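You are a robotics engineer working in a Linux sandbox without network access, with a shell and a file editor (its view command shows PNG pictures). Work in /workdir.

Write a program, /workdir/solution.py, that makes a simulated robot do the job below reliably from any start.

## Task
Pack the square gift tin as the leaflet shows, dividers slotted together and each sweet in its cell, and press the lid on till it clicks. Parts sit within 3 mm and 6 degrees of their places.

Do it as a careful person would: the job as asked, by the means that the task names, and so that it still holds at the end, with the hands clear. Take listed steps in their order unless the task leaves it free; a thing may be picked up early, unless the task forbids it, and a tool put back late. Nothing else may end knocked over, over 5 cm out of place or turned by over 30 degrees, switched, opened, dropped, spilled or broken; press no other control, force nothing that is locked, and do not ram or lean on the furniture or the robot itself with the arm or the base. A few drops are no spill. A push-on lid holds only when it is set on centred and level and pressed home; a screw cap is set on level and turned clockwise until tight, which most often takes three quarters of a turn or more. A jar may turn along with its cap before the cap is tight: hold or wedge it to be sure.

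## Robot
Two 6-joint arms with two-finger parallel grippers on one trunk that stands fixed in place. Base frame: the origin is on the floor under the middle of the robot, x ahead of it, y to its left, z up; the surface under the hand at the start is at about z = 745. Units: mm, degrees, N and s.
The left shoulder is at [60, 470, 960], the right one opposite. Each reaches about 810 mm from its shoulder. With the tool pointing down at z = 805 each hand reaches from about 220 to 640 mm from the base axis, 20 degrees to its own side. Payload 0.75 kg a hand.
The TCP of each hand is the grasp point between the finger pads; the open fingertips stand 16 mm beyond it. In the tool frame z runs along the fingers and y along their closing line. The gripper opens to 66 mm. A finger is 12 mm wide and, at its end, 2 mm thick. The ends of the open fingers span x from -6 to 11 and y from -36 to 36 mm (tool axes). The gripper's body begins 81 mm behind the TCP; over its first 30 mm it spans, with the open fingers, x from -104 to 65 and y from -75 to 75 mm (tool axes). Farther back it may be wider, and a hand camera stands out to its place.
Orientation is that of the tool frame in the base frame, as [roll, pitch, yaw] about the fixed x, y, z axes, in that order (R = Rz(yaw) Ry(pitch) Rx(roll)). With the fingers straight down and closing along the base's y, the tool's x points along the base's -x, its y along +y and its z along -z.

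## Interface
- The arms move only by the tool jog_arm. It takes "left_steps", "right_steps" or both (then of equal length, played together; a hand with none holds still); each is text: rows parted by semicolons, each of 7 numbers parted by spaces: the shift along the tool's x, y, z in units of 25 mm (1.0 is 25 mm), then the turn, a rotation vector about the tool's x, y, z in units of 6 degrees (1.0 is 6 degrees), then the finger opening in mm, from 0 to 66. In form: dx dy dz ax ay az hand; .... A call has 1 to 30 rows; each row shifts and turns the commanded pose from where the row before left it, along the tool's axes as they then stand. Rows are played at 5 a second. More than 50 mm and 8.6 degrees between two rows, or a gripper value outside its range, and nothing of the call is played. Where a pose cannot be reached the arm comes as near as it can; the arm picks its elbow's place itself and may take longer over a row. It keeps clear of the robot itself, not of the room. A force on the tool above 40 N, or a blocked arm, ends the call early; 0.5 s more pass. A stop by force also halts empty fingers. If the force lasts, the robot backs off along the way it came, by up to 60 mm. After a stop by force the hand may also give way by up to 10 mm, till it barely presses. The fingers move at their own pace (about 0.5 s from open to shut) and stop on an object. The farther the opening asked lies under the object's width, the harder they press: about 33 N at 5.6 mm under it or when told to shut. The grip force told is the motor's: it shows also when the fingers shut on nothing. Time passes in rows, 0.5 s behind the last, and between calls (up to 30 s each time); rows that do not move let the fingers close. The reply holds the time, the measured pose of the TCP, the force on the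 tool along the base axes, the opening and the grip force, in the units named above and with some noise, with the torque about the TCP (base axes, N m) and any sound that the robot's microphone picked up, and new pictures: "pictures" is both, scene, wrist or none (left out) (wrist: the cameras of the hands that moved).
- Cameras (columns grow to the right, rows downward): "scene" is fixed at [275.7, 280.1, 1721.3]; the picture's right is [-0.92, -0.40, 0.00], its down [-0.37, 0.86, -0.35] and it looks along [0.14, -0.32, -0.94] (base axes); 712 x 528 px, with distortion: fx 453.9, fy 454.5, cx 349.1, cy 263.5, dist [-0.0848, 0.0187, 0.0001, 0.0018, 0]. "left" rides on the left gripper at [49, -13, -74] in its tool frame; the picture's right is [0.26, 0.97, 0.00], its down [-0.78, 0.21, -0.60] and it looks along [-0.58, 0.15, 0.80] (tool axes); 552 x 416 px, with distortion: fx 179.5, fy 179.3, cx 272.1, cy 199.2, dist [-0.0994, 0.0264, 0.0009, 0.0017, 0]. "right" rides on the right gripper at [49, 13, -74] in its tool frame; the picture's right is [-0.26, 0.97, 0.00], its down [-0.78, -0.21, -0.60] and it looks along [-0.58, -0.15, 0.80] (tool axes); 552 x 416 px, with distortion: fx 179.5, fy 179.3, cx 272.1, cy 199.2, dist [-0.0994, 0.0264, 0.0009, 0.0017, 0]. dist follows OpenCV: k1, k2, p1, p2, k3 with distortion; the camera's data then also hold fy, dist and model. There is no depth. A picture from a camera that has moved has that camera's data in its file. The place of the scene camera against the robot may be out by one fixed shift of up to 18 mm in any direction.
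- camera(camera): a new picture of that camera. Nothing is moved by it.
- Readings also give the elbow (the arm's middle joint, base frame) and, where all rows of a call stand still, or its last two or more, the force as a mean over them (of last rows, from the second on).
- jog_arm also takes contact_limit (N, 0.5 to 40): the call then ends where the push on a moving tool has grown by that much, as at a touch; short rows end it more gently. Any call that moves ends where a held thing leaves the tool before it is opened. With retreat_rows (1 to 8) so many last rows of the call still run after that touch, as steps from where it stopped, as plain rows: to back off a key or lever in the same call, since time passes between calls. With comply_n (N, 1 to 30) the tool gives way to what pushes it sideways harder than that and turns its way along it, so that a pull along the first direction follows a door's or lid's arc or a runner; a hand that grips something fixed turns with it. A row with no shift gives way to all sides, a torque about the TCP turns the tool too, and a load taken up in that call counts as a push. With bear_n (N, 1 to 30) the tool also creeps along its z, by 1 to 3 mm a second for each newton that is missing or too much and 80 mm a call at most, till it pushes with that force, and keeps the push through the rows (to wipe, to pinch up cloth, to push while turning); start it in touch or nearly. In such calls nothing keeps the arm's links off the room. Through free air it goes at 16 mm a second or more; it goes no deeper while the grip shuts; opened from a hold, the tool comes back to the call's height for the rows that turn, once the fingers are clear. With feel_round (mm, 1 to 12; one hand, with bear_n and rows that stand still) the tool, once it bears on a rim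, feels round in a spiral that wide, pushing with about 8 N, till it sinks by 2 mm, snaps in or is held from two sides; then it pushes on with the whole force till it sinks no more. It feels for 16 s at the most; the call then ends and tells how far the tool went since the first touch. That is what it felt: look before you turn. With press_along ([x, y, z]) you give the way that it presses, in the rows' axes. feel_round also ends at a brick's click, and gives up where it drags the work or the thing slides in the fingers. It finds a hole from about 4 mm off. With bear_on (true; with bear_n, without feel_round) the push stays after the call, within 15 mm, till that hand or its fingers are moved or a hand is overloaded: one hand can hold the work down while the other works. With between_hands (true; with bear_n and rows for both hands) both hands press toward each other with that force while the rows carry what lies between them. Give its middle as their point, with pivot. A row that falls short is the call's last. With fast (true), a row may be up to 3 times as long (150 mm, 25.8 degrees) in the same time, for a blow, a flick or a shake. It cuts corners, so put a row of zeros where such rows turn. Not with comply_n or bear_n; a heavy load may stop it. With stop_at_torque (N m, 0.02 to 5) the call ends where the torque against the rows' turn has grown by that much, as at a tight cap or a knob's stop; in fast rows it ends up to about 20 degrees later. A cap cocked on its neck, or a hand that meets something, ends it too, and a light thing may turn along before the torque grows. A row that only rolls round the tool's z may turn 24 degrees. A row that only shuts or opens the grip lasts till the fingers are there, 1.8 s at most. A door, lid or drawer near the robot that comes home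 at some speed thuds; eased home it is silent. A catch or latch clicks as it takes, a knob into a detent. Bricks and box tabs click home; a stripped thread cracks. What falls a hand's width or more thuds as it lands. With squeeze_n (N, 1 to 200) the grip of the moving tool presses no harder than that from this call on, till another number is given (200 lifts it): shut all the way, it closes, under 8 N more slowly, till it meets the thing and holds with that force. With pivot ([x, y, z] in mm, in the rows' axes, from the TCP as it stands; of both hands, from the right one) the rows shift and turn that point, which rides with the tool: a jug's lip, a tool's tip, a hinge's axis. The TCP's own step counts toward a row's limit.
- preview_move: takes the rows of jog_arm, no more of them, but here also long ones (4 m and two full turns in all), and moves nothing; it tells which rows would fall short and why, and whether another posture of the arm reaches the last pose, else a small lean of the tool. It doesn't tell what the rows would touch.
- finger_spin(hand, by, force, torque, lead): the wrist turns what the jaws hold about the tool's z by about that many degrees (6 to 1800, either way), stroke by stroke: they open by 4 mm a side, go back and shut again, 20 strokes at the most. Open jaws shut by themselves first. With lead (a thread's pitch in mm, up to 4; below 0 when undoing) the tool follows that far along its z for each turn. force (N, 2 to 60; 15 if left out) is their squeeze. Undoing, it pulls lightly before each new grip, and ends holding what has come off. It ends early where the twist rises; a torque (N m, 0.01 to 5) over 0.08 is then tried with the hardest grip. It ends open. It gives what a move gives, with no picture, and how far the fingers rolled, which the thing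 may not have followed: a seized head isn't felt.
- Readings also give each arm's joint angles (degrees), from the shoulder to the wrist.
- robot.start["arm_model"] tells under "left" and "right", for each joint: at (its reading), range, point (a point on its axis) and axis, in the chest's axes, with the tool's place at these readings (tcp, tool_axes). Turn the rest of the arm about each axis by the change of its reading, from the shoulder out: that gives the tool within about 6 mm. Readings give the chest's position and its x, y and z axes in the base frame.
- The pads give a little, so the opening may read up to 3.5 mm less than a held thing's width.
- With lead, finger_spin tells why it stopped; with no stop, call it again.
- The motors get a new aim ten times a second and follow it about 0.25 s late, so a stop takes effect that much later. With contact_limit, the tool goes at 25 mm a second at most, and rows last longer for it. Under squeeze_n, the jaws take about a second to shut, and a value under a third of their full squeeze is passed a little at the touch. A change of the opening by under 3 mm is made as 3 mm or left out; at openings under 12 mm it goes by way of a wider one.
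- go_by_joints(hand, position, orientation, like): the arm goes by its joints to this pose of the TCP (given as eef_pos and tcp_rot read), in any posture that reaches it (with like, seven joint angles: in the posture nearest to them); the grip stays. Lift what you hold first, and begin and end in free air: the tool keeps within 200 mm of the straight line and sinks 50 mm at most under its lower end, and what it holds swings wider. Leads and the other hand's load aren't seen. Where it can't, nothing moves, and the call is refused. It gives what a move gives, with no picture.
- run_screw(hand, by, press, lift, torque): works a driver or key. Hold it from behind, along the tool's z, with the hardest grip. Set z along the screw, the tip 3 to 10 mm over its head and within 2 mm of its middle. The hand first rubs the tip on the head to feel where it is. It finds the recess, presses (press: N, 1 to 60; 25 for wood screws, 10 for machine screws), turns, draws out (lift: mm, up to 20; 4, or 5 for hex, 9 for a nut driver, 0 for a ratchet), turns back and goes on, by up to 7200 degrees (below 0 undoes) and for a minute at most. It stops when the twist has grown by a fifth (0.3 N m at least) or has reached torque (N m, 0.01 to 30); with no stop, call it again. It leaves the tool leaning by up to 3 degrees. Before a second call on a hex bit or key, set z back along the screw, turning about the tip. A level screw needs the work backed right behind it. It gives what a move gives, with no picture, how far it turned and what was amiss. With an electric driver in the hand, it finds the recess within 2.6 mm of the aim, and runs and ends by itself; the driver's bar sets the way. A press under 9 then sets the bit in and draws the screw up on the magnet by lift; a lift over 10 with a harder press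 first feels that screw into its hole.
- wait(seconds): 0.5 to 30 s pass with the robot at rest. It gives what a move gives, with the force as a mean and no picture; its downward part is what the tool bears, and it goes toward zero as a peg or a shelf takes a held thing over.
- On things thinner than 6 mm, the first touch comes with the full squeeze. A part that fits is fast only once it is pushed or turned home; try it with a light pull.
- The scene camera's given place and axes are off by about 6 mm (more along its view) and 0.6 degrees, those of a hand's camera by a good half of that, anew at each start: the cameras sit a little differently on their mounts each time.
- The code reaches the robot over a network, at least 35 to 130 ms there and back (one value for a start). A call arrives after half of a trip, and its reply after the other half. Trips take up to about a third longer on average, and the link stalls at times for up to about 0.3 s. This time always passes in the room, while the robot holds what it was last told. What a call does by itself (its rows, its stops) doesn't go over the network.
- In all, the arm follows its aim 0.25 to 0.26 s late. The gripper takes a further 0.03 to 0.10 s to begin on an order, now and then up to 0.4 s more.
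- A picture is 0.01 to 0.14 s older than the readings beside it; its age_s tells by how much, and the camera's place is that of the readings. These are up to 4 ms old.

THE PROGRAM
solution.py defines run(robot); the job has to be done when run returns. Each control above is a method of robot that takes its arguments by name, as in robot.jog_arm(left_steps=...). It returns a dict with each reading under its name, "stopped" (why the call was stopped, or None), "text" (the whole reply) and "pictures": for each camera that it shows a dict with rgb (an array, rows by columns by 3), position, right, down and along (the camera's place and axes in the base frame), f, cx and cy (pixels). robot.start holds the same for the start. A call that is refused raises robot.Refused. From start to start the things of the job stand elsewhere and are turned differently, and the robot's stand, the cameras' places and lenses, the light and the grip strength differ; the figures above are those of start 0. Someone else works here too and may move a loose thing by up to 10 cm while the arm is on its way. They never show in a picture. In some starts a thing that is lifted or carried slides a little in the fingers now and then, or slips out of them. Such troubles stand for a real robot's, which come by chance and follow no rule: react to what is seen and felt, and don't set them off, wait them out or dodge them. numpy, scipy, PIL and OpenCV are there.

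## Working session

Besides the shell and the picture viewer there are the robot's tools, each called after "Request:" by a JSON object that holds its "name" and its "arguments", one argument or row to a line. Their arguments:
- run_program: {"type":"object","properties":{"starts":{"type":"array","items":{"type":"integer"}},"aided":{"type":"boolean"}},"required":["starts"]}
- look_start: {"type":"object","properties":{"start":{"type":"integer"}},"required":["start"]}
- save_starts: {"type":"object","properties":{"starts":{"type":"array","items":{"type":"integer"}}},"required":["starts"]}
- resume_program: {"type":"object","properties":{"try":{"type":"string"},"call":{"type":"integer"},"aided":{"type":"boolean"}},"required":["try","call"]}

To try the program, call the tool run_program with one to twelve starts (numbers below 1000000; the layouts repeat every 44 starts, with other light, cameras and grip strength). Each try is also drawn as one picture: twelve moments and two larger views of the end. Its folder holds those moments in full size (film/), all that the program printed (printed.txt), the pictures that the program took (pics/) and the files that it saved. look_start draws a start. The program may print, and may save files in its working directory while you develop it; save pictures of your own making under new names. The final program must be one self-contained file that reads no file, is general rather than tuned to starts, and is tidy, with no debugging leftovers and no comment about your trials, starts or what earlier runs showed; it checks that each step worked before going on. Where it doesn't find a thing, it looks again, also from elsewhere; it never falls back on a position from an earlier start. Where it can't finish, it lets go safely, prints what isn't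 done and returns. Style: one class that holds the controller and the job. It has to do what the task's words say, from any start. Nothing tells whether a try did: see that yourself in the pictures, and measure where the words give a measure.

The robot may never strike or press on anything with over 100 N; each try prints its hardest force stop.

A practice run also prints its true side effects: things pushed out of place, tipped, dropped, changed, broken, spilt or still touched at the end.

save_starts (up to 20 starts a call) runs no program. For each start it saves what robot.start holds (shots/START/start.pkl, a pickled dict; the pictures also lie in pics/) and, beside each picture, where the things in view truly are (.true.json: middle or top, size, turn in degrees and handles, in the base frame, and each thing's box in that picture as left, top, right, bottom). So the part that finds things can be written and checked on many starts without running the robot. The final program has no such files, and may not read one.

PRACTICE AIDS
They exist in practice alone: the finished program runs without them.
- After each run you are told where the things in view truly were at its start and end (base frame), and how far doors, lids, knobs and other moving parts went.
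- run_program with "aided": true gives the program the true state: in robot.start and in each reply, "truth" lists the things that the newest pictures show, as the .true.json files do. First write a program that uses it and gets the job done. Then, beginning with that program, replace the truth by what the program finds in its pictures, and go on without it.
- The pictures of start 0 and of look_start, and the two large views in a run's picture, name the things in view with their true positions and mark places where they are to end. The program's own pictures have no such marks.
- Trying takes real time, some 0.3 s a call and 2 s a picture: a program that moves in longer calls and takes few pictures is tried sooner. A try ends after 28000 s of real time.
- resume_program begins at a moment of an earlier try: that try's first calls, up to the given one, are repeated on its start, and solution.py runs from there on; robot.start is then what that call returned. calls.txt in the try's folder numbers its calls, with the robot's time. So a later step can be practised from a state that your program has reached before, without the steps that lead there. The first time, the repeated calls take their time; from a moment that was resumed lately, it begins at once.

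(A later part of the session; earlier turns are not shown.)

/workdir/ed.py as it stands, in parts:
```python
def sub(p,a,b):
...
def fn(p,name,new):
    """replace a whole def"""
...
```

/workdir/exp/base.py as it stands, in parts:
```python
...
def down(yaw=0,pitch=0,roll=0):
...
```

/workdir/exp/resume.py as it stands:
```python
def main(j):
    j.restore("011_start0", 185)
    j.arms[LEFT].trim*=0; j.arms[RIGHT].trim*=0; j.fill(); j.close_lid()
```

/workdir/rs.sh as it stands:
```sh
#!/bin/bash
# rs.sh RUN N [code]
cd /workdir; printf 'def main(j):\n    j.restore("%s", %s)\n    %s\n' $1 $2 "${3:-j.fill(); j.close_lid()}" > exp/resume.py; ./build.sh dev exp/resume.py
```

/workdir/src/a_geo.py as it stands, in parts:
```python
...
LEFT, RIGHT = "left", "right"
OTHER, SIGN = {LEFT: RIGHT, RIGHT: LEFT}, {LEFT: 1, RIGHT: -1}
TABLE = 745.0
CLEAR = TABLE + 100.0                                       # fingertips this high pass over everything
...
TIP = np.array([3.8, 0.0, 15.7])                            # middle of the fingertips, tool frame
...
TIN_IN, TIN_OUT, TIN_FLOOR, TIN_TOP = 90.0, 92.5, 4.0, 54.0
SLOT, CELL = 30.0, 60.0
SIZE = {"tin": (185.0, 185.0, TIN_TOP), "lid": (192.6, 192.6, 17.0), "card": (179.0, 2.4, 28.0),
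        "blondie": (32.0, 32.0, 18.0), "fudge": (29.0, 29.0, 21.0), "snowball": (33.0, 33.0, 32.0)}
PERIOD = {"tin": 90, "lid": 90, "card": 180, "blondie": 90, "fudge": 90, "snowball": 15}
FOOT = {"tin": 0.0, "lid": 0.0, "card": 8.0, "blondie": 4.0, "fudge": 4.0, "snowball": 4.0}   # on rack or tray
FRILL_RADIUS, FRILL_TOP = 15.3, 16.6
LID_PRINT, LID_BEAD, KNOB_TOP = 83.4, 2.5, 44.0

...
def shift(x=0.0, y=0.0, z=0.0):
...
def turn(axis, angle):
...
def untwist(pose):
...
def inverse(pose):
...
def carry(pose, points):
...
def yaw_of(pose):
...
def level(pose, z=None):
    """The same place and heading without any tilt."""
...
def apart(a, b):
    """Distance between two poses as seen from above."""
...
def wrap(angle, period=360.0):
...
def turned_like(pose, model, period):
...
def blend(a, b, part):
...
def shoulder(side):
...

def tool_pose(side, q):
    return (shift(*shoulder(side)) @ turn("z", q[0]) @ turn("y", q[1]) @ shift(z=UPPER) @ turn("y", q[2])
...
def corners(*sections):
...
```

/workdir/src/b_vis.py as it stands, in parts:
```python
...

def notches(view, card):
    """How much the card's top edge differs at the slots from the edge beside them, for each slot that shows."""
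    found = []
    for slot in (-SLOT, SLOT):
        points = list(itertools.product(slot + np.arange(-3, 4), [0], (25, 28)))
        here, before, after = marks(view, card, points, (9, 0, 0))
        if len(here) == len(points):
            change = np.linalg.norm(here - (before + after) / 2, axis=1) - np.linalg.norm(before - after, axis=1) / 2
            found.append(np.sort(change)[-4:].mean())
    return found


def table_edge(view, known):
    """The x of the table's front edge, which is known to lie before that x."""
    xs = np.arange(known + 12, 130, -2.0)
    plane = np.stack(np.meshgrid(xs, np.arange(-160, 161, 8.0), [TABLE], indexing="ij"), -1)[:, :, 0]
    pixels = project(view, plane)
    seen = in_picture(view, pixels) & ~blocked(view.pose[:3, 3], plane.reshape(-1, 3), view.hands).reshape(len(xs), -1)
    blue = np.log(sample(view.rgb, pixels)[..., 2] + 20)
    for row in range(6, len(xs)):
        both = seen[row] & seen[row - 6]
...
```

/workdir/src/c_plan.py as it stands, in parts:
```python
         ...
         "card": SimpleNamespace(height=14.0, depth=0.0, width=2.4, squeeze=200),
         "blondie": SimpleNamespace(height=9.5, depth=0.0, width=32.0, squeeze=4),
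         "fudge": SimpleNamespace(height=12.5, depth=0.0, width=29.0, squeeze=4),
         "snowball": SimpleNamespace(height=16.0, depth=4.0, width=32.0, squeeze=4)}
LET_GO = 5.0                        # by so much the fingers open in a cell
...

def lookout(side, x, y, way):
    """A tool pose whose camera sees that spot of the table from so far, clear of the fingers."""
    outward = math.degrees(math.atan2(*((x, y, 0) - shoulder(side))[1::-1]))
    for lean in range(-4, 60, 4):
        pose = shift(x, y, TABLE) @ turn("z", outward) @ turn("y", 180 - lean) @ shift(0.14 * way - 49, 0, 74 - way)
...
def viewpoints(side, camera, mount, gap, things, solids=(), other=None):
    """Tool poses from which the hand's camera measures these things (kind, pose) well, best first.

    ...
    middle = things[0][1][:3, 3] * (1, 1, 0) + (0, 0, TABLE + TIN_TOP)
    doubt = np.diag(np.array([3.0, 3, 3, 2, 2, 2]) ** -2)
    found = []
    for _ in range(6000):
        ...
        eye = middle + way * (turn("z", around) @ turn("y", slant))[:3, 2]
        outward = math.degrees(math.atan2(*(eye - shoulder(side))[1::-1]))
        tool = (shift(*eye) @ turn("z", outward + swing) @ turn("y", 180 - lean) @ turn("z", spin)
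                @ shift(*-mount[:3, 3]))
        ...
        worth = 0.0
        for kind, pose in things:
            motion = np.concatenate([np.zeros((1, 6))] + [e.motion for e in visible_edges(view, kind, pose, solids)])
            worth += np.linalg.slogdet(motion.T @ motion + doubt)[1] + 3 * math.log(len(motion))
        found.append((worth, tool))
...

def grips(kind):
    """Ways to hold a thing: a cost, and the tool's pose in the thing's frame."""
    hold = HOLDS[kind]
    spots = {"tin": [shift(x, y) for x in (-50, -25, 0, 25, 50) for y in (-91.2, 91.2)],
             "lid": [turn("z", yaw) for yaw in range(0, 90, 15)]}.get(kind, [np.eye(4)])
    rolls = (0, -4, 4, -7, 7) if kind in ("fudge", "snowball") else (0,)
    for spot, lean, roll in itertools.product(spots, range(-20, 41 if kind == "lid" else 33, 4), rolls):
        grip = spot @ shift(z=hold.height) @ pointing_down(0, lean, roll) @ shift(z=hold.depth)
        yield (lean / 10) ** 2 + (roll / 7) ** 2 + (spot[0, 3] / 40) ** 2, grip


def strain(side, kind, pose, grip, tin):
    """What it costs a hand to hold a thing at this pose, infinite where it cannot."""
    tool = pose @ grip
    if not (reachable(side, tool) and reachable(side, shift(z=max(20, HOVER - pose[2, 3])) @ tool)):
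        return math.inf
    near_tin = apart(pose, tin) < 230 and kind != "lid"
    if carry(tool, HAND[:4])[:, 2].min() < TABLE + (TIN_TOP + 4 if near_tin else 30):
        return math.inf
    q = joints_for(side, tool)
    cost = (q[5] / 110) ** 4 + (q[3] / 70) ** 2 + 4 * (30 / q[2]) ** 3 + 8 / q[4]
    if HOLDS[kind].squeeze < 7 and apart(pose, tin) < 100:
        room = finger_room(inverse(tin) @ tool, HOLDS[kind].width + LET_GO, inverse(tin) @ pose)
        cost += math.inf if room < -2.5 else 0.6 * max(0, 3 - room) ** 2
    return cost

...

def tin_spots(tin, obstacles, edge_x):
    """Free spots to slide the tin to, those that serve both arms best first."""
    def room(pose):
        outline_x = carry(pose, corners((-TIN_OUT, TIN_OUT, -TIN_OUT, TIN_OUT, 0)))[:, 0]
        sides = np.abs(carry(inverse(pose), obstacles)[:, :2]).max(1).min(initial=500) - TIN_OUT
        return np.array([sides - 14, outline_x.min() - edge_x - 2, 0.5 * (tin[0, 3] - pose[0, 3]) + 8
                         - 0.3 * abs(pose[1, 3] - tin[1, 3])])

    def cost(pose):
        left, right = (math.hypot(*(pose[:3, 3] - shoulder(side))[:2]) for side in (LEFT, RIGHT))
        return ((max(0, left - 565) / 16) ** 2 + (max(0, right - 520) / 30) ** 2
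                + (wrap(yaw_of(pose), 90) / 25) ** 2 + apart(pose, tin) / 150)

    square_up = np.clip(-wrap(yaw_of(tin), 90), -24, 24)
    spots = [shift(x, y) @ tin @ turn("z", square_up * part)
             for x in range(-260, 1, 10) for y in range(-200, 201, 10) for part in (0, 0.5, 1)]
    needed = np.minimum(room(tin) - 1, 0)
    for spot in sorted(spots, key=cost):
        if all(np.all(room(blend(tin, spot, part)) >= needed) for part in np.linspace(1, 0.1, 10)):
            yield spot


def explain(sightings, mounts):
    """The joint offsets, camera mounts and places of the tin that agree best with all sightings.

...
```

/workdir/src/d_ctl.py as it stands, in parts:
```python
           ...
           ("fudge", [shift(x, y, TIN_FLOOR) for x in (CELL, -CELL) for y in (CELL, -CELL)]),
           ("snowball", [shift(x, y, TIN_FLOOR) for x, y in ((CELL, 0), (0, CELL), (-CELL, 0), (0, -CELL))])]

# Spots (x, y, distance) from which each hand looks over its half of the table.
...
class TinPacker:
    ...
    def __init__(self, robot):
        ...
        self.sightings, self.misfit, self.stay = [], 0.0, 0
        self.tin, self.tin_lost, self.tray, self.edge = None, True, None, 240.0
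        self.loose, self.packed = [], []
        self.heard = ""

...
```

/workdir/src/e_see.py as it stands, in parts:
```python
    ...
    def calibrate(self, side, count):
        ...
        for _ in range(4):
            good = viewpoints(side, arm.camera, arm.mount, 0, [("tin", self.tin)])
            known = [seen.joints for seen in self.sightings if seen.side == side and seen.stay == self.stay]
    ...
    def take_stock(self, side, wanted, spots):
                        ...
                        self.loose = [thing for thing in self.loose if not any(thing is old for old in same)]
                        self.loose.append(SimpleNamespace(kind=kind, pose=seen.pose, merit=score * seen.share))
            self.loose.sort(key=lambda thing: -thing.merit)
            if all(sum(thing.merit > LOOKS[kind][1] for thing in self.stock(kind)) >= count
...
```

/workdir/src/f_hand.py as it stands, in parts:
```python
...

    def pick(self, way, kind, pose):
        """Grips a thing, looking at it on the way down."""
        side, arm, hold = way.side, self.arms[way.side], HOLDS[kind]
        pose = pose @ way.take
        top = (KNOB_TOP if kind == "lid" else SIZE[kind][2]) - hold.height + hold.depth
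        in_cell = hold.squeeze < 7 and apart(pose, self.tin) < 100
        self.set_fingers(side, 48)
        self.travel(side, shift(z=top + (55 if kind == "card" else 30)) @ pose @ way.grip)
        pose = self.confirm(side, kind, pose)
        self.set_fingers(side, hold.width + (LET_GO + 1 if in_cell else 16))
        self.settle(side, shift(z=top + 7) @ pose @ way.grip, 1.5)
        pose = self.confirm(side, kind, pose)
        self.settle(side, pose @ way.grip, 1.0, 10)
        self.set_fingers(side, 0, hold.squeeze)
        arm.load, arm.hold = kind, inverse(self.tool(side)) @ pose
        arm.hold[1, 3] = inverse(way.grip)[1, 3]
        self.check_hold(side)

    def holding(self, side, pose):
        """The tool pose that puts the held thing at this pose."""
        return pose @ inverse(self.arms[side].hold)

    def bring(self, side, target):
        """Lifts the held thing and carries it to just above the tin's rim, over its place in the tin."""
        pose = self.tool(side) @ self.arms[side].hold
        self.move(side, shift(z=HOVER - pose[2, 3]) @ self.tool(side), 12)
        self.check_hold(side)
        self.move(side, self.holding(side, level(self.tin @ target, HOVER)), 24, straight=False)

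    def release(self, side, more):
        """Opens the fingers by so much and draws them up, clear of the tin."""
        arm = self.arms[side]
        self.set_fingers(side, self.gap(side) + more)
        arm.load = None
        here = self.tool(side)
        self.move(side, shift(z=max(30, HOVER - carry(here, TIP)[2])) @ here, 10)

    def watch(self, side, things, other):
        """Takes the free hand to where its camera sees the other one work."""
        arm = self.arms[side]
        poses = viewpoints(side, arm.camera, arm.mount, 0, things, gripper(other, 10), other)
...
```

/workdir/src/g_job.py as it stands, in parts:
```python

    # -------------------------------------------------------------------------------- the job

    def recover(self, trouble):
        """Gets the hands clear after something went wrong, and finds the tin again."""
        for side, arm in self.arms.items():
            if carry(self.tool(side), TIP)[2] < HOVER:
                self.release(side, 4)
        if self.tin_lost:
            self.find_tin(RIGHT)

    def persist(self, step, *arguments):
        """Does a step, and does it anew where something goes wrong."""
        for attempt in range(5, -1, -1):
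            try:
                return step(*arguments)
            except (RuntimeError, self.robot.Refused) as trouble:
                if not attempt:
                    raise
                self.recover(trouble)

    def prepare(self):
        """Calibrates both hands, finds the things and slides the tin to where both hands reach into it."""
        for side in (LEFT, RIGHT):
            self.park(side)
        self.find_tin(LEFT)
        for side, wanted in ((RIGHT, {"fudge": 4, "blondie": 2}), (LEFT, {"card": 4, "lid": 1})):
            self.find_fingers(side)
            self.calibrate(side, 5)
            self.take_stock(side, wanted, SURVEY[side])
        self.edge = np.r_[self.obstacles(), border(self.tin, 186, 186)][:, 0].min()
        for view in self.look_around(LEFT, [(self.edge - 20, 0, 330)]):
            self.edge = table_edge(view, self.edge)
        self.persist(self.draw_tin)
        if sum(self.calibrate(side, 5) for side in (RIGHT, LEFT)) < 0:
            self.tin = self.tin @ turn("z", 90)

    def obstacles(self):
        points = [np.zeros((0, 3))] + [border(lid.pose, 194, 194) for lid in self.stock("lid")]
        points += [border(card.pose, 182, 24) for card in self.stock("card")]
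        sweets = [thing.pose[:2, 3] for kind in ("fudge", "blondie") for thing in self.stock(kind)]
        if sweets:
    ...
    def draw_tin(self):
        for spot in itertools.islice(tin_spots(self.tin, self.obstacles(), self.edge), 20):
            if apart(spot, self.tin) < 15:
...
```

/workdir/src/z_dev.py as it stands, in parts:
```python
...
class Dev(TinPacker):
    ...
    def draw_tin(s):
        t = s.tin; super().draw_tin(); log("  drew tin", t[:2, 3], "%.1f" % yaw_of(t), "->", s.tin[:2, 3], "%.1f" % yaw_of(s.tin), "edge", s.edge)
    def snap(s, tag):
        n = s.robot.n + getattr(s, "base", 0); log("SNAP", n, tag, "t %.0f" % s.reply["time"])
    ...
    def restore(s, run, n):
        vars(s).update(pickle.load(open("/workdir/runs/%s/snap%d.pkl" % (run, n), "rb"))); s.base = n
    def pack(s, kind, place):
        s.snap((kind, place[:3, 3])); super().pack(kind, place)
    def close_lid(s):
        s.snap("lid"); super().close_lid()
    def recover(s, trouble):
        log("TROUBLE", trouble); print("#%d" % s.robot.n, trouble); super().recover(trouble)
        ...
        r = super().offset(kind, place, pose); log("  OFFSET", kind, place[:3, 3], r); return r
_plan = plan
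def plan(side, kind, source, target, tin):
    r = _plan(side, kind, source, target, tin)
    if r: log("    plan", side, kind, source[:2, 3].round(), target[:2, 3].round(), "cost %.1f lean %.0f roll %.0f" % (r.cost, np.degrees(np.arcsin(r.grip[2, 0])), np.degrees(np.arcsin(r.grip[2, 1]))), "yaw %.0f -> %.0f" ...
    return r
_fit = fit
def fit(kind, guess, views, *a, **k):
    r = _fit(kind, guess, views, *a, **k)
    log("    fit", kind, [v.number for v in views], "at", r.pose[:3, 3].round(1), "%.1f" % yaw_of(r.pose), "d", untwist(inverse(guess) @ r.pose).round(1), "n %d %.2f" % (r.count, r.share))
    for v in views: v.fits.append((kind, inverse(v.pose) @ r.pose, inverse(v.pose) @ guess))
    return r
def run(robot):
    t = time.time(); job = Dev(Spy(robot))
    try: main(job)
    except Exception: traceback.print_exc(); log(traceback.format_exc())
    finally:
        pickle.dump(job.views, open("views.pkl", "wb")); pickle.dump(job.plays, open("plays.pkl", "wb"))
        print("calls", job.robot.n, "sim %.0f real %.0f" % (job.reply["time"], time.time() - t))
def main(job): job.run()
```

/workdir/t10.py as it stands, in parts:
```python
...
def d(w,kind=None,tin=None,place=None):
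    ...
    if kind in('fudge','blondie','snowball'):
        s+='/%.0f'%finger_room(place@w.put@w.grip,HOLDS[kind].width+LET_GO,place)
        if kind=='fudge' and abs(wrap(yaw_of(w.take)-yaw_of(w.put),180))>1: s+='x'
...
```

```bash
cd /workdir && python - <<'E'
from ed import *
fn('b_vis','notches','''
def notches(view, card):
    """How much a divider's top edge differs at the slots from the edge beside them."""
    found = []
    for slot in (-SLOT, SLOT):
        points = list(itertools.product(slot + np.arange(-3, 4), [0], (25, 28)))
        here, before, after = marks(view, card, points, (9, 0, 0))
        if len(here) == len(points):
            change = np.linalg.norm(here - (before + after) / 2, axis=1) - np.linalg.norm(before - after, axis=1) / 2
            found.append(np.sort(change)[-4:].mean())
    return min(found, default=0.22)


def along_pecan(view, fudge):
    """The pose of a piece of fudge, turned so that its x axis runs along the oval pecan."""
    points = np.array(list(itertools.product(range(-12, 13), range(-12, 13), [PECAN])))
    warmth = sample(view.rgb, project(view, carry(fudge, points))[None])[0] @ (1, 0, -1)
    nut = points[warmth >= np.percentile(warmth, 72)]
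    return fudge @ turn("z", 90 * (nut[:, 1].std() > nut[:, 0].std()))
''')
sub('a_geo','FRILL_RADIUS, FRILL_TOP = 15.3, 16.6\nLID_PRINT, LID_BEAD, KNOB_TOP = 83.4, 2.5, 44.0','FRILL_RADIUS, FRILL_TOP, PECAN = 15.3, 16.6, 22.5\nLID_PRINT, LID_BEAD, KNOB_TOP, LID_HOME = 83.4, 2.5, 44.0, 40.0')
sub('c_plan','squeeze=4),\n         "fudge"','squeeze=3),\n         "fudge"');sub('c_plan','squeeze=4),\n         "snow','squeeze=3),\n         "snow');sub('c_plan','squeeze=4)}','squeeze=3)}')
sub('c_plan','''def lookout(''','''def within_reach(side, pose):
    """The pose, leaned outward about the fingertips as far as the arm needs to get there."""
    tip = carry(pose, TIP)
    pivot = shift(*tip) @ turn("z", bearing(side, tip))
    for lean in range(0, 40, 2):
        leaned = pivot @ turn("y", -lean) @ inverse(pivot) @ pose
        if joints_for(side, leaned)[2] > 22:
            break
    return leaned


def lookout(''')
sub('c_plan','''    outward = math.degrees(math.atan2(*((x, y, 0) - shoulder(side))[1::-1]))
''','''    outward = bearing(side, (x, y))
''')
sub('c_plan','''        outward = math.degrees(math.atan2(*(eye - shoulder(side))[1::-1]))
        tool = (shift(*eye) @ turn("z", outward + swing)''','''        tool = (shift(*eye) @ turn("z", bearing(side, eye) + swing)''')
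sub('a_geo','''def tool_pose(''','''def bearing(side, point):
    """The direction from the shoulder to a point, as seen from above."""
    x, y = point[:2] - shoulder(side)[:2]
    return math.degrees(math.atan2(y, x))


def tool_pose(''')
sub('c_plan','these things (kind, pose) well','these things (kind, pose, doubt) well')
sub('c_plan','''    doubt = np.diag(np.array([3.0, 3, 3, 2, 2, 2]) ** -2)
''','')
sub('c_plan','for kind, pose in things:','for kind, pose, doubt in things:')
sub('c_plan','motion.T @ motion + doubt)','motion.T @ motion + np.diag(1 / np.square(doubt)))')
sub('e_see','[("tin", self.tin)])','[("tin", self.tin, (3, 3, 3, 2, 2, 2))])')
fn('c_plan','grips','''
def grips(kind):
    """Ways to hold a thing: a cost, and the tool's pose in the thing's frame."""
    hold = HOLDS[kind]
    spots = {"tin": [((x / 40) ** 2, shift(x, y)) for x in (-50, -25, 0, 25, 50) for y in (-91.2, 91.2)],
             "lid": [(0, turn("z", yaw)) for yaw in range(0, 90, 15)],
             "card": [(0, shift()), (15, shift(-48))]}.get(kind, [(0, shift())])
    for (cost, spot), lean in itertools.product(spots, range(-20, 41 if kind == "lid" else 33, 4)):
        yield cost + (lean / 10) ** 2, spot @ shift(z=hold.height) @ pointing_down(0, lean) @ shift(z=hold.depth)


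def in_cell(kind, pose, tin):
    return kind in SWEETS and np.abs(carry(inverse(tin), pose[:3, 3])[:2]).max() < TIN_IN


def stances(kind, pose, tin):
    """The turns in which a symmetric thing may be taken or put; in a cell it may be tipped off the wall."""
    rolls = (0, -4, 4, -7, 7) if in_cell(kind, pose, tin) and apart(pose, tin) > SLOT else (0,)
    return [SimpleNamespace(angle=angle, cost=(roll / 6) ** 2, pose=turn("z", angle) @ tipped(kind, roll))
            for angle in range(0, 360, PERIOD[kind]) for roll in rolls]


def tipped(kind, roll):
    return shift(z=SIZE[kind][1] / 2 * abs(math.sin(math.radians(roll)))) @ turn("x", roll)
''')
sub('c_plan','if HOLDS[kind].squeeze < 7 and apart(pose, tin) < 100:','if in_cell(kind, pose, tin):')
sub('c_plan','math.inf if room < -2.5 else 0.6 * max(0, 3 - room) ** 2','math.inf if room < -2.5 else 0.8 * max(0, 3 - room) ** 2')
fn('c_plan','finger_room','''
def finger_room(tool, gap):
    """Least distance of the fingers from the rim and from the dividers round their cell, in the tin's frame."""
    cell = CELL * np.round(carry(tool, TIP) / CELL)
    low, high = (np.concatenate([carry(frame, end) for frame in finger_frames(tool, gap)]) for end in FINGER_ENDS)
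    at_rim, at_dividers = (low + (high - low) * ((z - low[:, 2:]) / (high - low)[:, 2:])
                           for z in (TIN_TOP, TIN_FLOOR + SIZE["card"][2]))
    return min(TIN_IN - np.abs(at_rim[:, :2]).max(), SLOT - 1.2 - np.abs(at_dividers - cell)[:, :2].max())
''')
sub('c_plan',', HOLDS[kind].width + LET_GO, inverse(tin) @ pose)',', HOLDS[kind].width + LET_GO)')
sub('a_geo','PERIOD = {','SWEETS = ("blondie", "fudge", "snowball")\nPERIOD = {')
fn('a_geo','pointing_down','''
def pointing_down(yaw, lean):
    """The tool with its fingertips at the origin; its camera faces yaw, its fingers lean that way."""
    return turn("z", yaw) @ turn("y", 180 - lean) @ shift(*-TIP)
''')
fn('c_plan','plan','''
def plan(side, kind, source, target, tin):
    """The easiest way for a hand to take a thing from one pose to another; its cost is infinite if there is none.

    The tin has to end in the very heading asked for, and the fudge should, for its pecan's sake.
    """
    takes, puts = stances(kind, source, tin), stances(kind, target, tin)
    change = np.subtract.outer([take.angle for take in takes], [put.angle for put in puts])
    fine = np.where(change % {"tin": 360, "fudge": 180}.get(kind, 1), math.inf if kind == "tin" else 10, 0)
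    best = SimpleNamespace(cost=math.inf)
    for cost, grip in sorted(grips(kind), key=lambda item: item[0]):
        if cost > best.cost:
            break
        first = [take.cost + strain(side, kind, source @ take.pose, grip, tin) for take in takes]
        if min(first) == math.inf:
            continue
        last = [put.cost + strain(side, kind, target @ put.pose, grip, tin) for put in puts]
        costs = cost + np.add.outer(first, last) + fine
        if costs.min() < best.cost:
            i, j = np.unravel_index(costs.argmin(), costs.shape)
            best = SimpleNamespace(side=side, cost=costs.min(), grip=grip, take=takes[i].pose, put=puts[j].pose)
    return best


def route(kind, source, place, tin, empty_cells):
    """The first leg of the easiest way to a place in the tin: direct, or to an empty cell for the other hand."""
    ways = [SimpleNamespace(**vars(plan(side, kind, source, tin @ place, tin)), stop=place) for side in OTHER]
    for cell in empty_cells if min(way.cost for way in ways) > 18 else []:
        way = SimpleNamespace(**vars(plan(RIGHT, kind, source, tin @ cell, tin)), stop=cell)
        way.cost += 6 + plan(LEFT, kind, tin @ cell, tin @ place, tin).cost
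        ways.append(way)
    return min(ways, key=lambda way: way.cost)
''')
sub('c_plan','outline_x.min() - edge_x - 2,','outline_x.min() - edge_x + 25,')
fn('c_plan','tin_spots','''
def tin_spots(tin, obstacles, edge_x):
    """Free spots to slide the tin to, those that serve both arms best first."""
    def overhang(pose):
        return edge_x - carry(pose, corners((-TIN_OUT, TIN_OUT, -TIN_OUT, TIN_OUT, 0)))[:, 0].min()

    def room(pose):
        sides = np.abs(carry(inverse(pose), obstacles)[:, :2]).max(1).min(initial=500) - TIN_OUT
        off_leaflet = 0.5 * (tin[0, 3] - pose[0, 3]) + 8 - 0.3 * abs(pose[1, 3] - tin[1, 3])
        return np.array([sides - 14, pose[0, 3] - edge_x - 72, off_leaflet])

    def cost(pose):
        left, right = (math.hypot(*(pose[:3, 3] - shoulder(side))[:2]) for side in (LEFT, RIGHT))
        return ((max(0, left - 560) / 16) ** 2 + (max(0, right - 520) / 36) ** 2 + max(0, overhang(pose) + 5) / 8
                + (wrap(yaw_of(pose), 90) / 20) ** 2 + apart(pose, tin) / 150)

    square_up = -wrap(yaw_of(tin), 90)
    spots = [shift(x, y) @ level(tin, TABLE) @ turn("z", square_up * part)
             for x in range(-260, 1, 10) for y in range(-200, 201, 10) for part in (0, 0.5, 0.8, 1)]
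    needed = np.minimum(room(tin) - 1, 0)
    for spot in sorted(spots, key=cost):
        if all(np.all(room(blend(tin, spot, part)) >= needed) for part in np.linspace(1, 0.1, 10)):
            yield spot
''')
fn('d_ctl','travel','''
    def travel(self, side, pose):
        """Goes to a pose over everything on the table."""
        here = self.tool(side)
        rise, drop = (CLEAR - carry(end, TIP)[2] for end in (here, pose))
        if rise > 5:
            self.move(side, within_reach(side, shift(z=rise) @ here))
        if self.arms[side].lost_aim:
            self.jump(side, self.tool(side))
        self.move(side, within_reach(side, shift(z=drop) @ pose) if drop > 5 else pose, 36, straight=False)
        if drop > 5:
            self.move(side, pose)
''')
fn('d_ctl','set_fingers','''
    def set_fingers(self, side, opening):
        """Opens or shuts the fingers, no harder than what they hold can bear."""
        arm = self.arms[side]
        if opening != arm.opening:
            arm.opening = float(np.clip(opening, 0, 66))
            squeeze = HOLDS[arm.load].squeeze if arm.load else 200
            self.play(side, [arm.aim] * (3 if squeeze == 200 else 7), squeeze_n=squeeze)
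''')
sub('d_ctl','''        self.tin, self.tin_lost, self.tray, self.edge = None, True, None, 240.0
        self.loose, self.packed = [], []
''','''        self.tin, self.tin_lost, self.spot, self.tray, self.edge = None, True, None, None, 240.0
        self.loose, self.packed, self.way = [], [], None
''')
sub('e_see','''                        self.loose.append(SimpleNamespace(kind=kind, pose=seen.pose, merit=score * seen.share))
''','''                        pose = along_pecan(view, seen.pose) if kind == "fudge" else seen.pose
                        self.loose.append(SimpleNamespace(kind=kind, pose=level(pose), merit=score * seen.share,
                                                          notched=notches(view, pose) if kind == "card" else 0))
''')
s=open('src/f_hand.py').read()
s=s[:s.index('    def pick(')]+'''    def pick(self, way, kind, pose):
        """Grips a thing, looking at it on the way down."""
        side, arm, hold = way.side, self.arms[way.side], HOLDS[kind]
        top = (KNOB_TOP if kind == "lid" else SIZE[kind][2]) - hold.height + hold.depth

        def above(height):
            return shift(z=height) @ pose @ way.take @ way.grip

        self.park(OTHER[side])
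        self.set_fingers(side, 48)
        self.travel(side, within_reach(side, above(top + (55 if kind == "card" else 36))))
        pose = self.confirm(side, kind, pose)
        self.set_fingers(side, hold.width + (LET_GO + 1 if in_cell(kind, pose, self.tin) else 16))
        self.settle(side, above(top + 7), 1.5)
        pose = self.confirm(side, kind, pose)
        self.settle(side, above(0), 1.0, 10)
        arm.load = kind
        self.set_fingers(side, 0)
        arm.hold = inverse(self.tool(side)) @ pose @ way.take
        arm.hold[1, 3] = inverse(way.grip)[1, 3]
        self.check_hold(side)

    def holding(self, side, pose, height=0.0):
        """The tool pose that puts the held thing so high above this pose in the tin."""
        return self.tin @ shift(z=height) @ pose @ inverse(self.arms[side].hold)

    def lift(self, side):
        """Raises the fingertips, and what they hold, over the tin's rim."""
        arm, here = self.arms[side], self.tool(side)
        rise = HOVER - ((here @ arm.hold)[2, 3] if arm.load else carry(here, TIP)[2])
        if rise > 4:
            self.move(side, within_reach(side, shift(z=rise) @ here), 10)

    def bring(self, side, target):
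        """Lifts the held thing and carries it over its place in the tin, first drawing it back from the leaflet."""
        self.lift(side)
        self.check_hold(side)
        over = self.holding(side, target, HOVER - TABLE - target[2, 3])
        if self.tool(side)[0, 3] > over[0, 3] + 150:
            self.move(side, shift(-110) @ self.tool(side))
        self.move(side, over, 24, straight=False)

    def release(self, side, more):
        """Opens the fingers by so much and draws them up."""
        self.set_fingers(side, self.gap(side) + more)
        self.arms[side].load = None
        self.lift(side)

    def watch(self, way, kind, doubt):
        """Takes the free hand to where its camera sees the other one put a thing into the tin."""
        side, arm = OTHER[way.side], self.arms[OTHER[way.side]]
        over = level(self.tin @ way.stop @ way.put, TABLE + TIN_TOP + 8)
        things = [(kind, over, doubt), ("tin", self.tin, (3, 3, 0.3, 0.1, 0.1, 2))]
        solids = gripper(over @ way.grip, self.gap(way.side)) + [placed(body(kind, -0.5), over)]
        poses = viewpoints(side, arm.camera, arm.mount, 0, things, solids, shift(z=-10) @ over @ way.grip)
        if not poses:
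            raise RuntimeError("there is no place to watch from")
        self.set_fingers(side, 0)
        self.travel(side, poses[0])

    def offset(self, kind, place, pose):
        """The twist by which a thing is off its place in the tin."""
        return untwist(inverse(self.tin @ place) @ turned_like(pose, self.tin @ place, PERIOD[kind]))

    def slot_card(self, way):
        """Slots a divider in: one end against the wall first, as it is barely shorter than the tin is wide."""
        side, watcher, target = way.side, OTHER[way.side], way.stop @ way.put
        free, walled = (4, 1, 2, 3, 4, 1.5), (0.3, 1, 2, 2, 3, 1)
        end = -1 if way.grip[0, 2] >= 0 else 1

        def tilted(room, height, tilt):
            corner = shift(end * (TIN_IN - room), 0, height - TIN_FLOOR) @ turn("y", end * tilt)
            return self.holding(side, target @ corner @ shift(-end * SIZE["card"][0] / 2))

        self.watch(way, "card", (4, 0.1, 2, 0.5, 4, 0.1))
        self.bring(side, target)
        self.follow(side, free, watcher)
        self.settle(side, tilted(4.5, TIN_TOP + 5, 4), 1.5)
        self.follow(side, free, watcher)
        self.settle(side, tilted(3.5, TIN_TOP - 6, 4), 1.2, 6)
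        self.move(side, tilted(-1, TIN_TOP - 7, 4), 2, learn=0)
        self.move(side, tilted(-3, TIN_TOP - 18, 4), 2, learn=0)
        self.follow(side, walled, watcher)
        self.settle(side, tilted(0.5, TIN_TOP - 15, 0), 0.9, 4)
        off = self.offset("card", target, self.follow(side, walled, watcher))
        if abs(off[4]) > 5:
            raise RuntimeError("the divider hangs on the rim")
        self.move(side, self.holding(side, target, 16), 3, learn=0)
        self.follow(side, walled, watcher)
        self.move(side, self.holding(side, target, -4), 3, learn=0)
        off = self.offset("card", target, self.follow(side, walled, watcher))
        if off[2] > 2.2 or abs(off[1]) > 2.5 or abs(off[5]) > 1.5:
            raise RuntimeError("the divider has not gone home")
        self.move(side, shift(z=-2) @ self.tool(side), learn=0)
        self.release(side, 12)

    def set_sweet(self, way):
        side, target, spread = way.side, way.stop @ way.put, (2, 1, 1, 1.5, 2, 3)
        self.park(OTHER[side])
        self.bring(side, target)
        self.follow(side, spread)
        self.settle(side, self.holding(side, target, 42 - target[2, 3]), 1.5, 10)
        self.follow(side, spread)
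        self.settle(side, self.holding(side, target, 5), 1.5, 8)
        self.settle(side, self.holding(side, target, 0.8), 0.8, 3)
        self.release(side, LET_GO)

    def set_lid(self, way):
        side, watcher, target = way.side, OTHER[way.side], way.put
        spread = (3, 3, 3, 3, 3, 3)
        self.watch(way, "lid", spread)
        self.look_at_tin(watcher)
        self.bring(side, target)
        self.follow(side, spread, watcher)
        self.settle(side, self.holding(side, target, TIN_TOP + 8), 1.5)
        self.follow(side, spread, watcher)
        self.settle(side, self.holding(side, target, TIN_TOP + 3), 0.7)
        self.look(side), self.look(watcher)
        for depth in (-8, 0, 10, 20, 30, 40):
            self.move(side, self.holding(side, target, LID_HOME - depth), 3, learn=0)
            self.look(side), self.look(watcher)
        self.move(side, self.tool(side), learn=0)
        self.release(side, 20)
        self.move(side, within_reach(side, shift(z=50) @ self.tool(side)))
        self.look(side), self.look(watcher)

    def inspect(self, side, kind, place):
        """Looks where a sweet has come to lie in the tin."""
        seen = self.measure(kind, self.tin @ place, self.look_at_tin(side), (3, 3, 0.3, 0.3, 0.3, 4), 14)
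        if not seen:
            raise RuntimeError(f"the {kind} is not in its cell")
        return seen.pose
'''
open('src/f_hand.py','w').write(s)
open('src/g_job.py','w').write('''
    # -------------------------------------------------------------------------------- the job

    def free_hands(self):
        return [side for side in (RIGHT, LEFT) if not self.arms[side].load]

    def recover(self, trouble):
        """Gets the hands clear after something went wrong, and finds the tin again."""
        for side, arm in self.arms.items():
            if arm.load == "tin" or (not arm.load and carry(self.tool(side), TIP)[2] < HOVER - 10):
                self.release(side, 4)
            self.lift(side)
        if self.tin_lost:
            self.find_tin(self.free_hands()[0])

    def persist(self, step, *arguments):
        """Does a step, and does it anew where something goes wrong."""
        for attempt in range(3, -1, -1):
            try:
                return step(*arguments)
            except (RuntimeError, self.robot.Refused) as trouble:
                if not attempt:
                    raise
                self.recover(trouble)

    def prepare(self):
        """Calibrates both hands, finds the things and slides the tin to where both hands reach into it."""
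        for side in (LEFT, RIGHT):
            self.park(side)
        self.find_tin(LEFT)
        for side, wanted in ((RIGHT, {"fudge": 4, "blondie": 2}), (LEFT, {"card": 4, "lid": 1})):
            self.find_fingers(side)
            self.calibrate(side, 5)
            self.take_stock(side, wanted, SURVEY[side])
        self.edge = np.r_[self.obstacles(), border(self.tin, 186, 186)][:, 0].min()
        for view in self.look_around(LEFT, [(self.edge - 20, 0, 330)]):
            self.edge = table_edge(view, self.edge)
        self.persist(self.draw_tin)
        if sum(self.calibrate(side, 5) for side in (RIGHT, LEFT)) < 0:
            self.tin = self.tin @ turn("z", 90)

    def obstacles(self):
        points = [np.zeros((0, 3))] + [border(lid.pose, 194, 194) for lid in self.stock("lid")]
        points += [border(card.pose, 182, 24) for card in self.stock("card")]
        sweets = [thing.pose[:2, 3] for kind in ("fudge", "blondie") for thing in self.stock(kind)]
        if sweets:
            middle, size, angle = cv2.minAreaRect(np.float32(sweets))
            self.tray = shift(*middle, TABLE) @ turn("z", angle)
            points.append(border(self.tray, size[0] + 82, size[1] + 82))
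        return np.concatenate(points)

    def draw_tin(self):
        """Slides the tin by its wall to the spot where it is packed, which is chosen the first time."""
        if self.spot is None:
            spots = itertools.islice(tin_spots(self.tin, self.obstacles(), self.edge), 20)
        else:
            spots = [turned_like(self.spot, self.tin, 90)]
        for spot in spots:
            if apart(spot, self.tin) > (12 if self.spot is None else 25) or abs(yaw_of(inverse(spot) @ self.tin)) > 10:
                way = min((plan(side, "tin", self.tin, spot, self.tin) for side in self.free_hands()),
                          key=lambda way: way.cost)
                if way.cost == math.inf:
                    continue
                self.pick(way, "tin", self.tin)
                self.move(way.side, self.holding(way.side, inverse(self.tin) @ spot @ way.put), 8)
                self.tin, self.stay = spot, self.stay + 1
                self.release(way.side, 12)
                self.set_fingers(way.side, 0)
            self.spot = spot
            return

    def fetch(self, kind, place):
        """Picks up the next thing of a kind; dividers with their slots up come first, then what lies in the tin."""
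        if not self.stock(kind):
            self.search(kind)
        cells = [cell for _, cell in STEPS[-4:] if all(apart(cell, done) > 10 for _, done in self.packed)]
        for thing in sorted(self.stock(kind), key=lambda thing: (-thing.notched, not in_cell(kind, thing.pose, self.tin),
                                                                 -apart(thing.pose, shift(*shoulder(RIGHT))))):
            self.way = route(kind, thing.pose, place, self.tin, cells if kind in SWEETS else [])
            if self.way.cost < math.inf:
                others = [other for other in self.loose if other is not thing]
                self.loose = [other for other in others if other.kind != kind]
                self.pick(self.way, kind, thing.pose)
                self.loose = others
                return
        raise RuntimeError(f"no {kind} is within reach")

    def search(self, kind):
        """Looks for the things of a kind that are not packed yet."""
        count = sum(step == kind for step, _ in STEPS) - sum(done == kind for done, _ in self.packed)
        side = RIGHT if kind in SWEETS else LEFT
        spots = SURVEY[side]
        if kind in SWEETS and self.tray is not None:
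            spots = [(self.tray[0, 3] + x, self.tray[1, 3], 220) for x in (60, -30, 130)] + spots
        self.take_stock(side, {kind: max(count, 1)}, spots)

    def pack(self, kind, place):
        """Takes a thing to its place, and anew until it is seen to sit there."""
        for attempt in range(6):
            self.draw_tin()
            if len(self.free_hands()) == 2:
                self.fetch(kind, place)
            way = self.way
            {"card": self.slot_card, "lid": self.set_lid}.get(kind, self.set_sweet)(way)
            if kind in SWEETS:
                pose = self.inspect(way.side, kind, way.stop @ turn("z", yaw_of(way.put @ inverse(way.take))))
                off = self.offset(kind, place, pose)
                if math.hypot(*off[:2]) > 1.8 + 0.2 * attempt or (kind != "snowball" and abs(off[5]) > 4):
                    self.loose.append(SimpleNamespace(kind=kind, pose=pose, merit=1, notched=0))
                    continue
            self.packed.append((kind, place))
            return
        raise RuntimeError(f"the {kind} does not come to sit in its place")

    def fill(self):
        for kind, places in LEAFLET:
            for place in sorted(places, key=lambda place: -np.linalg.norm((self.tin @ place)[:3, 3] - shoulder(RIGHT))):
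                if not any(np.allclose(place, done) for _, done in self.packed):
                    self.persist(self.pack, kind, place)

    def run(self):
        self.prepare()
        self.fill()
''')
sub('d_ctl','''(0, -CELL))])]
''','''(0, -CELL))]),
           ("lid", [shift(z=LID_HOME)])]
STEPS = [(kind, place) for kind, places in LEAFLET[:-1] for place in places]
''')
sub('z_dev','''    def close_lid(s):
        s.snap("lid"); super().close_lid()
''','')
sub('z_dev','''s.base = n''','''s.base = n; s.robot.n = 2''')
s=open('src/z_dev.py').read()
a=s.index('_plan = plan'); b=s.index('_fit = fit')
s=s[:a]+'''    def pick(s, r, kind, pose):
        log("  PICK", r.side, kind, pose[:2, 3].round(), getattr(r, "stop", pose)[:2, 3].round(), "cost %.1f lean %.0f roll %.0f %.0f" % (r.cost, -np.degrees(np.arcsin(r.grip[2, 0])), np.degrees(np.arcsin(r.take[2, 1])), np.degrees(np.arcsin(r.put[2, 1]))), "yaw %.0f turn %.0f" % (yaw_of(pose @ r.take), yaw_of(r.put @ inverse(r.take))))
        super().pick(r, kind, pose)
'''+s[b:]
s=s.replace('''t = s.tin; super().draw_tin(); log(''','''t = s.tin; super().draw_tin()
        if t is not s.tin: log(''')
open('src/z_dev.py','w').write(s)
E
sed -i 's/j.fill(); j.close_lid()/j.fill()/' rs.sh
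./rs.sh 011_start0 185 "j.arms[LEFT].trim*=0; j.arms[RIGHT].trim*=0; j.spot=j.tin; j.loose=[t for t in j.loose if t.kind=='lid']; j.loose[0].notched=0; j.fill()"
```

```text
1466 solution.py
```

Request:
{"name": "resume_program", "arguments": {
  "try": "011_start0",
  "call": 185,
  "aided": true
}}

```text
start 0: the program ran to its end; ended at 515 s after 131 calls; force stops 0; side effects: sw card3 is still touched; picture: runs/015_start0/film.png
truly, at the start (base frame, mm): square gift tin middle [523.0, 1.0, 772.0], turned -34.0 degrees; card divider middle [297.0, 256.0, 767.0], turned -70.0 degrees; card divider middle [334.0, 270.0, 767.0], turned -70.0 degrees; card divider middle [372.0, 284.0, 767.0], turned -70.0 degrees; card divider middle [410.0, 297.0, 767.0], turned -70.0 degrees; pecan fudge square middle [360.0, -211.0, 762.0], turned -101.0 degrees; pecan fudge square middle [417.0, -307.0, 762.0], turned -94.0 degrees; pecan fudge square middle [488.0, -220.0, 762.0], turned -87.0 degrees; pecan fudge square middle [478.0, -340.0, 762.0], turned -101.0 degrees; snowball cookie middle [355.0, -271.0, 765.0], turned -94.0 degrees; snowball cookie middle [422.0, -244.0, 765.0], turned -87.0 degrees; snowball cookie middle [483.0, -280.0, 765.0], turned -101.0 degrees; snowball cookie middle [544.0, -317.0, 765.0], turned -94.0 degrees; blondie square middle [351.0, -330.0, 758.0], turned -87.0 degrees; blondie square middle [549.0, -253.0, 758.0], turned -101.0 degrees; square tin lid middle [565.0, 267.0, 767.0], turned -93.0 degrees
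truly, at the end (base frame, mm): square gift tin middle [387.0, -37.0, 772.0], turned -9.0 degrees; card divider middle [392.0, -7.0, 763.0], turned -9.0 degrees; card divider middle [382.0, -66.0, 763.0], turned -9.0 degrees; card divider middle [417.0, -41.0, 763.0], turned -99.0 degrees; card divider middle [357.0, -36.0, 832.0], turned -101.0 degrees; pecan fudge square middle [360.0, -211.0, 762.0], turned -101.0 degrees; pecan fudge square middle [417.0, -307.0, 762.0], turned -94.0 degrees; pecan fudge square middle [488.0, -220.0, 762.0], turned -87.0 degrees; pecan fudge square middle [478.0, -340.0, 762.0], turned -101.0 degrees; snowball cookie middle [355.0, -271.0, 765.0], turned -94.0 degrees; snowball cookie middle [422.0, -244.0, 765.0], turned -87.0 degrees; snowball cookie middle [483.0, -280.0, 765.0], turned -101.0 degrees; snowball cookie middle [544.0, -317.0, 765.0], turned -94.0 degrees; blondie square middle [351.0, -330.0, 758.0], turned -87.0 degrees; blondie square middle [549.0, -253.0, 758.0], turned -101.0 degrees; square tin lid middle [565.0, 267.0, 767.0], turned -93.0 degrees
#78 the card does not show in the fingers
#103 the divider hangs on the rim
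#129 the card does not show in the fingers
Traceback (most recent call last):
  File "solution.py", line 1458, in run
    try: main(job)
         ~~~~^^^^^
  File "solution.py", line 1466, in main
    j.arms[LEFT].trim*=0; j.arms[RIGHT].trim*=0; j.spot=j.tin; j.loose=[t for t in j.loose if t.kind=='lid']; j.loose[0].notched=0; j.fill()
                                                                                                                                    ~~~~~~^^
  File "solution.py", line 1382, in fill
    self.persist(self.pack, kind, place)
    ~~~~~~~~~~~~^^^^^^^^^^^^^^^^^^^^^^^^
  File "solution.py", line 1283, in persist
    return step(*arguments)
  File "solution.py", line 1439, in pack
    s.snap((kind, place[:3, 3])); super().pack(kind, place)
                                  ~~~~~~~~~~~~^^^^^^^^^^^^^
  File "solution.py", line 1367, in pack
    {"card": self.slot_card, "lid": self.set_lid}.get(kind, self.set_sweet)(way)
    ~~~~~~~~~~~~~~~~~~~~~~~~~~~~~~~~~~~~~~~~~~~~~~~~~~~~~~~~~~~~~~~~~~~~~~~^^^^^
  File "solution.py", line 1207, in slot_card
    self.bring(side, target)
    ~~~~~~~~~~^^^^^^^^^^^^^^
  File "solution.py", line 1172, in bring
    self.move(side, over, 24, straight=False)
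    ~~~~~~~~~^^^^^^^^^^^^^^^^^^^^^^^^^^^^^^^^
  File "solution.py", line 1419, in move
    super().move(side, pose, *a, **k)
    ~~~~~~~~~~~~^^^^^^^^^^^^^^^^^^^^^
  File "solution.py", line 885, in move
    raise RuntimeError(f"the {side} arm does not reach that far")
RuntimeError: the left arm does not reach that far
calls 131 sim 515 real 217
```

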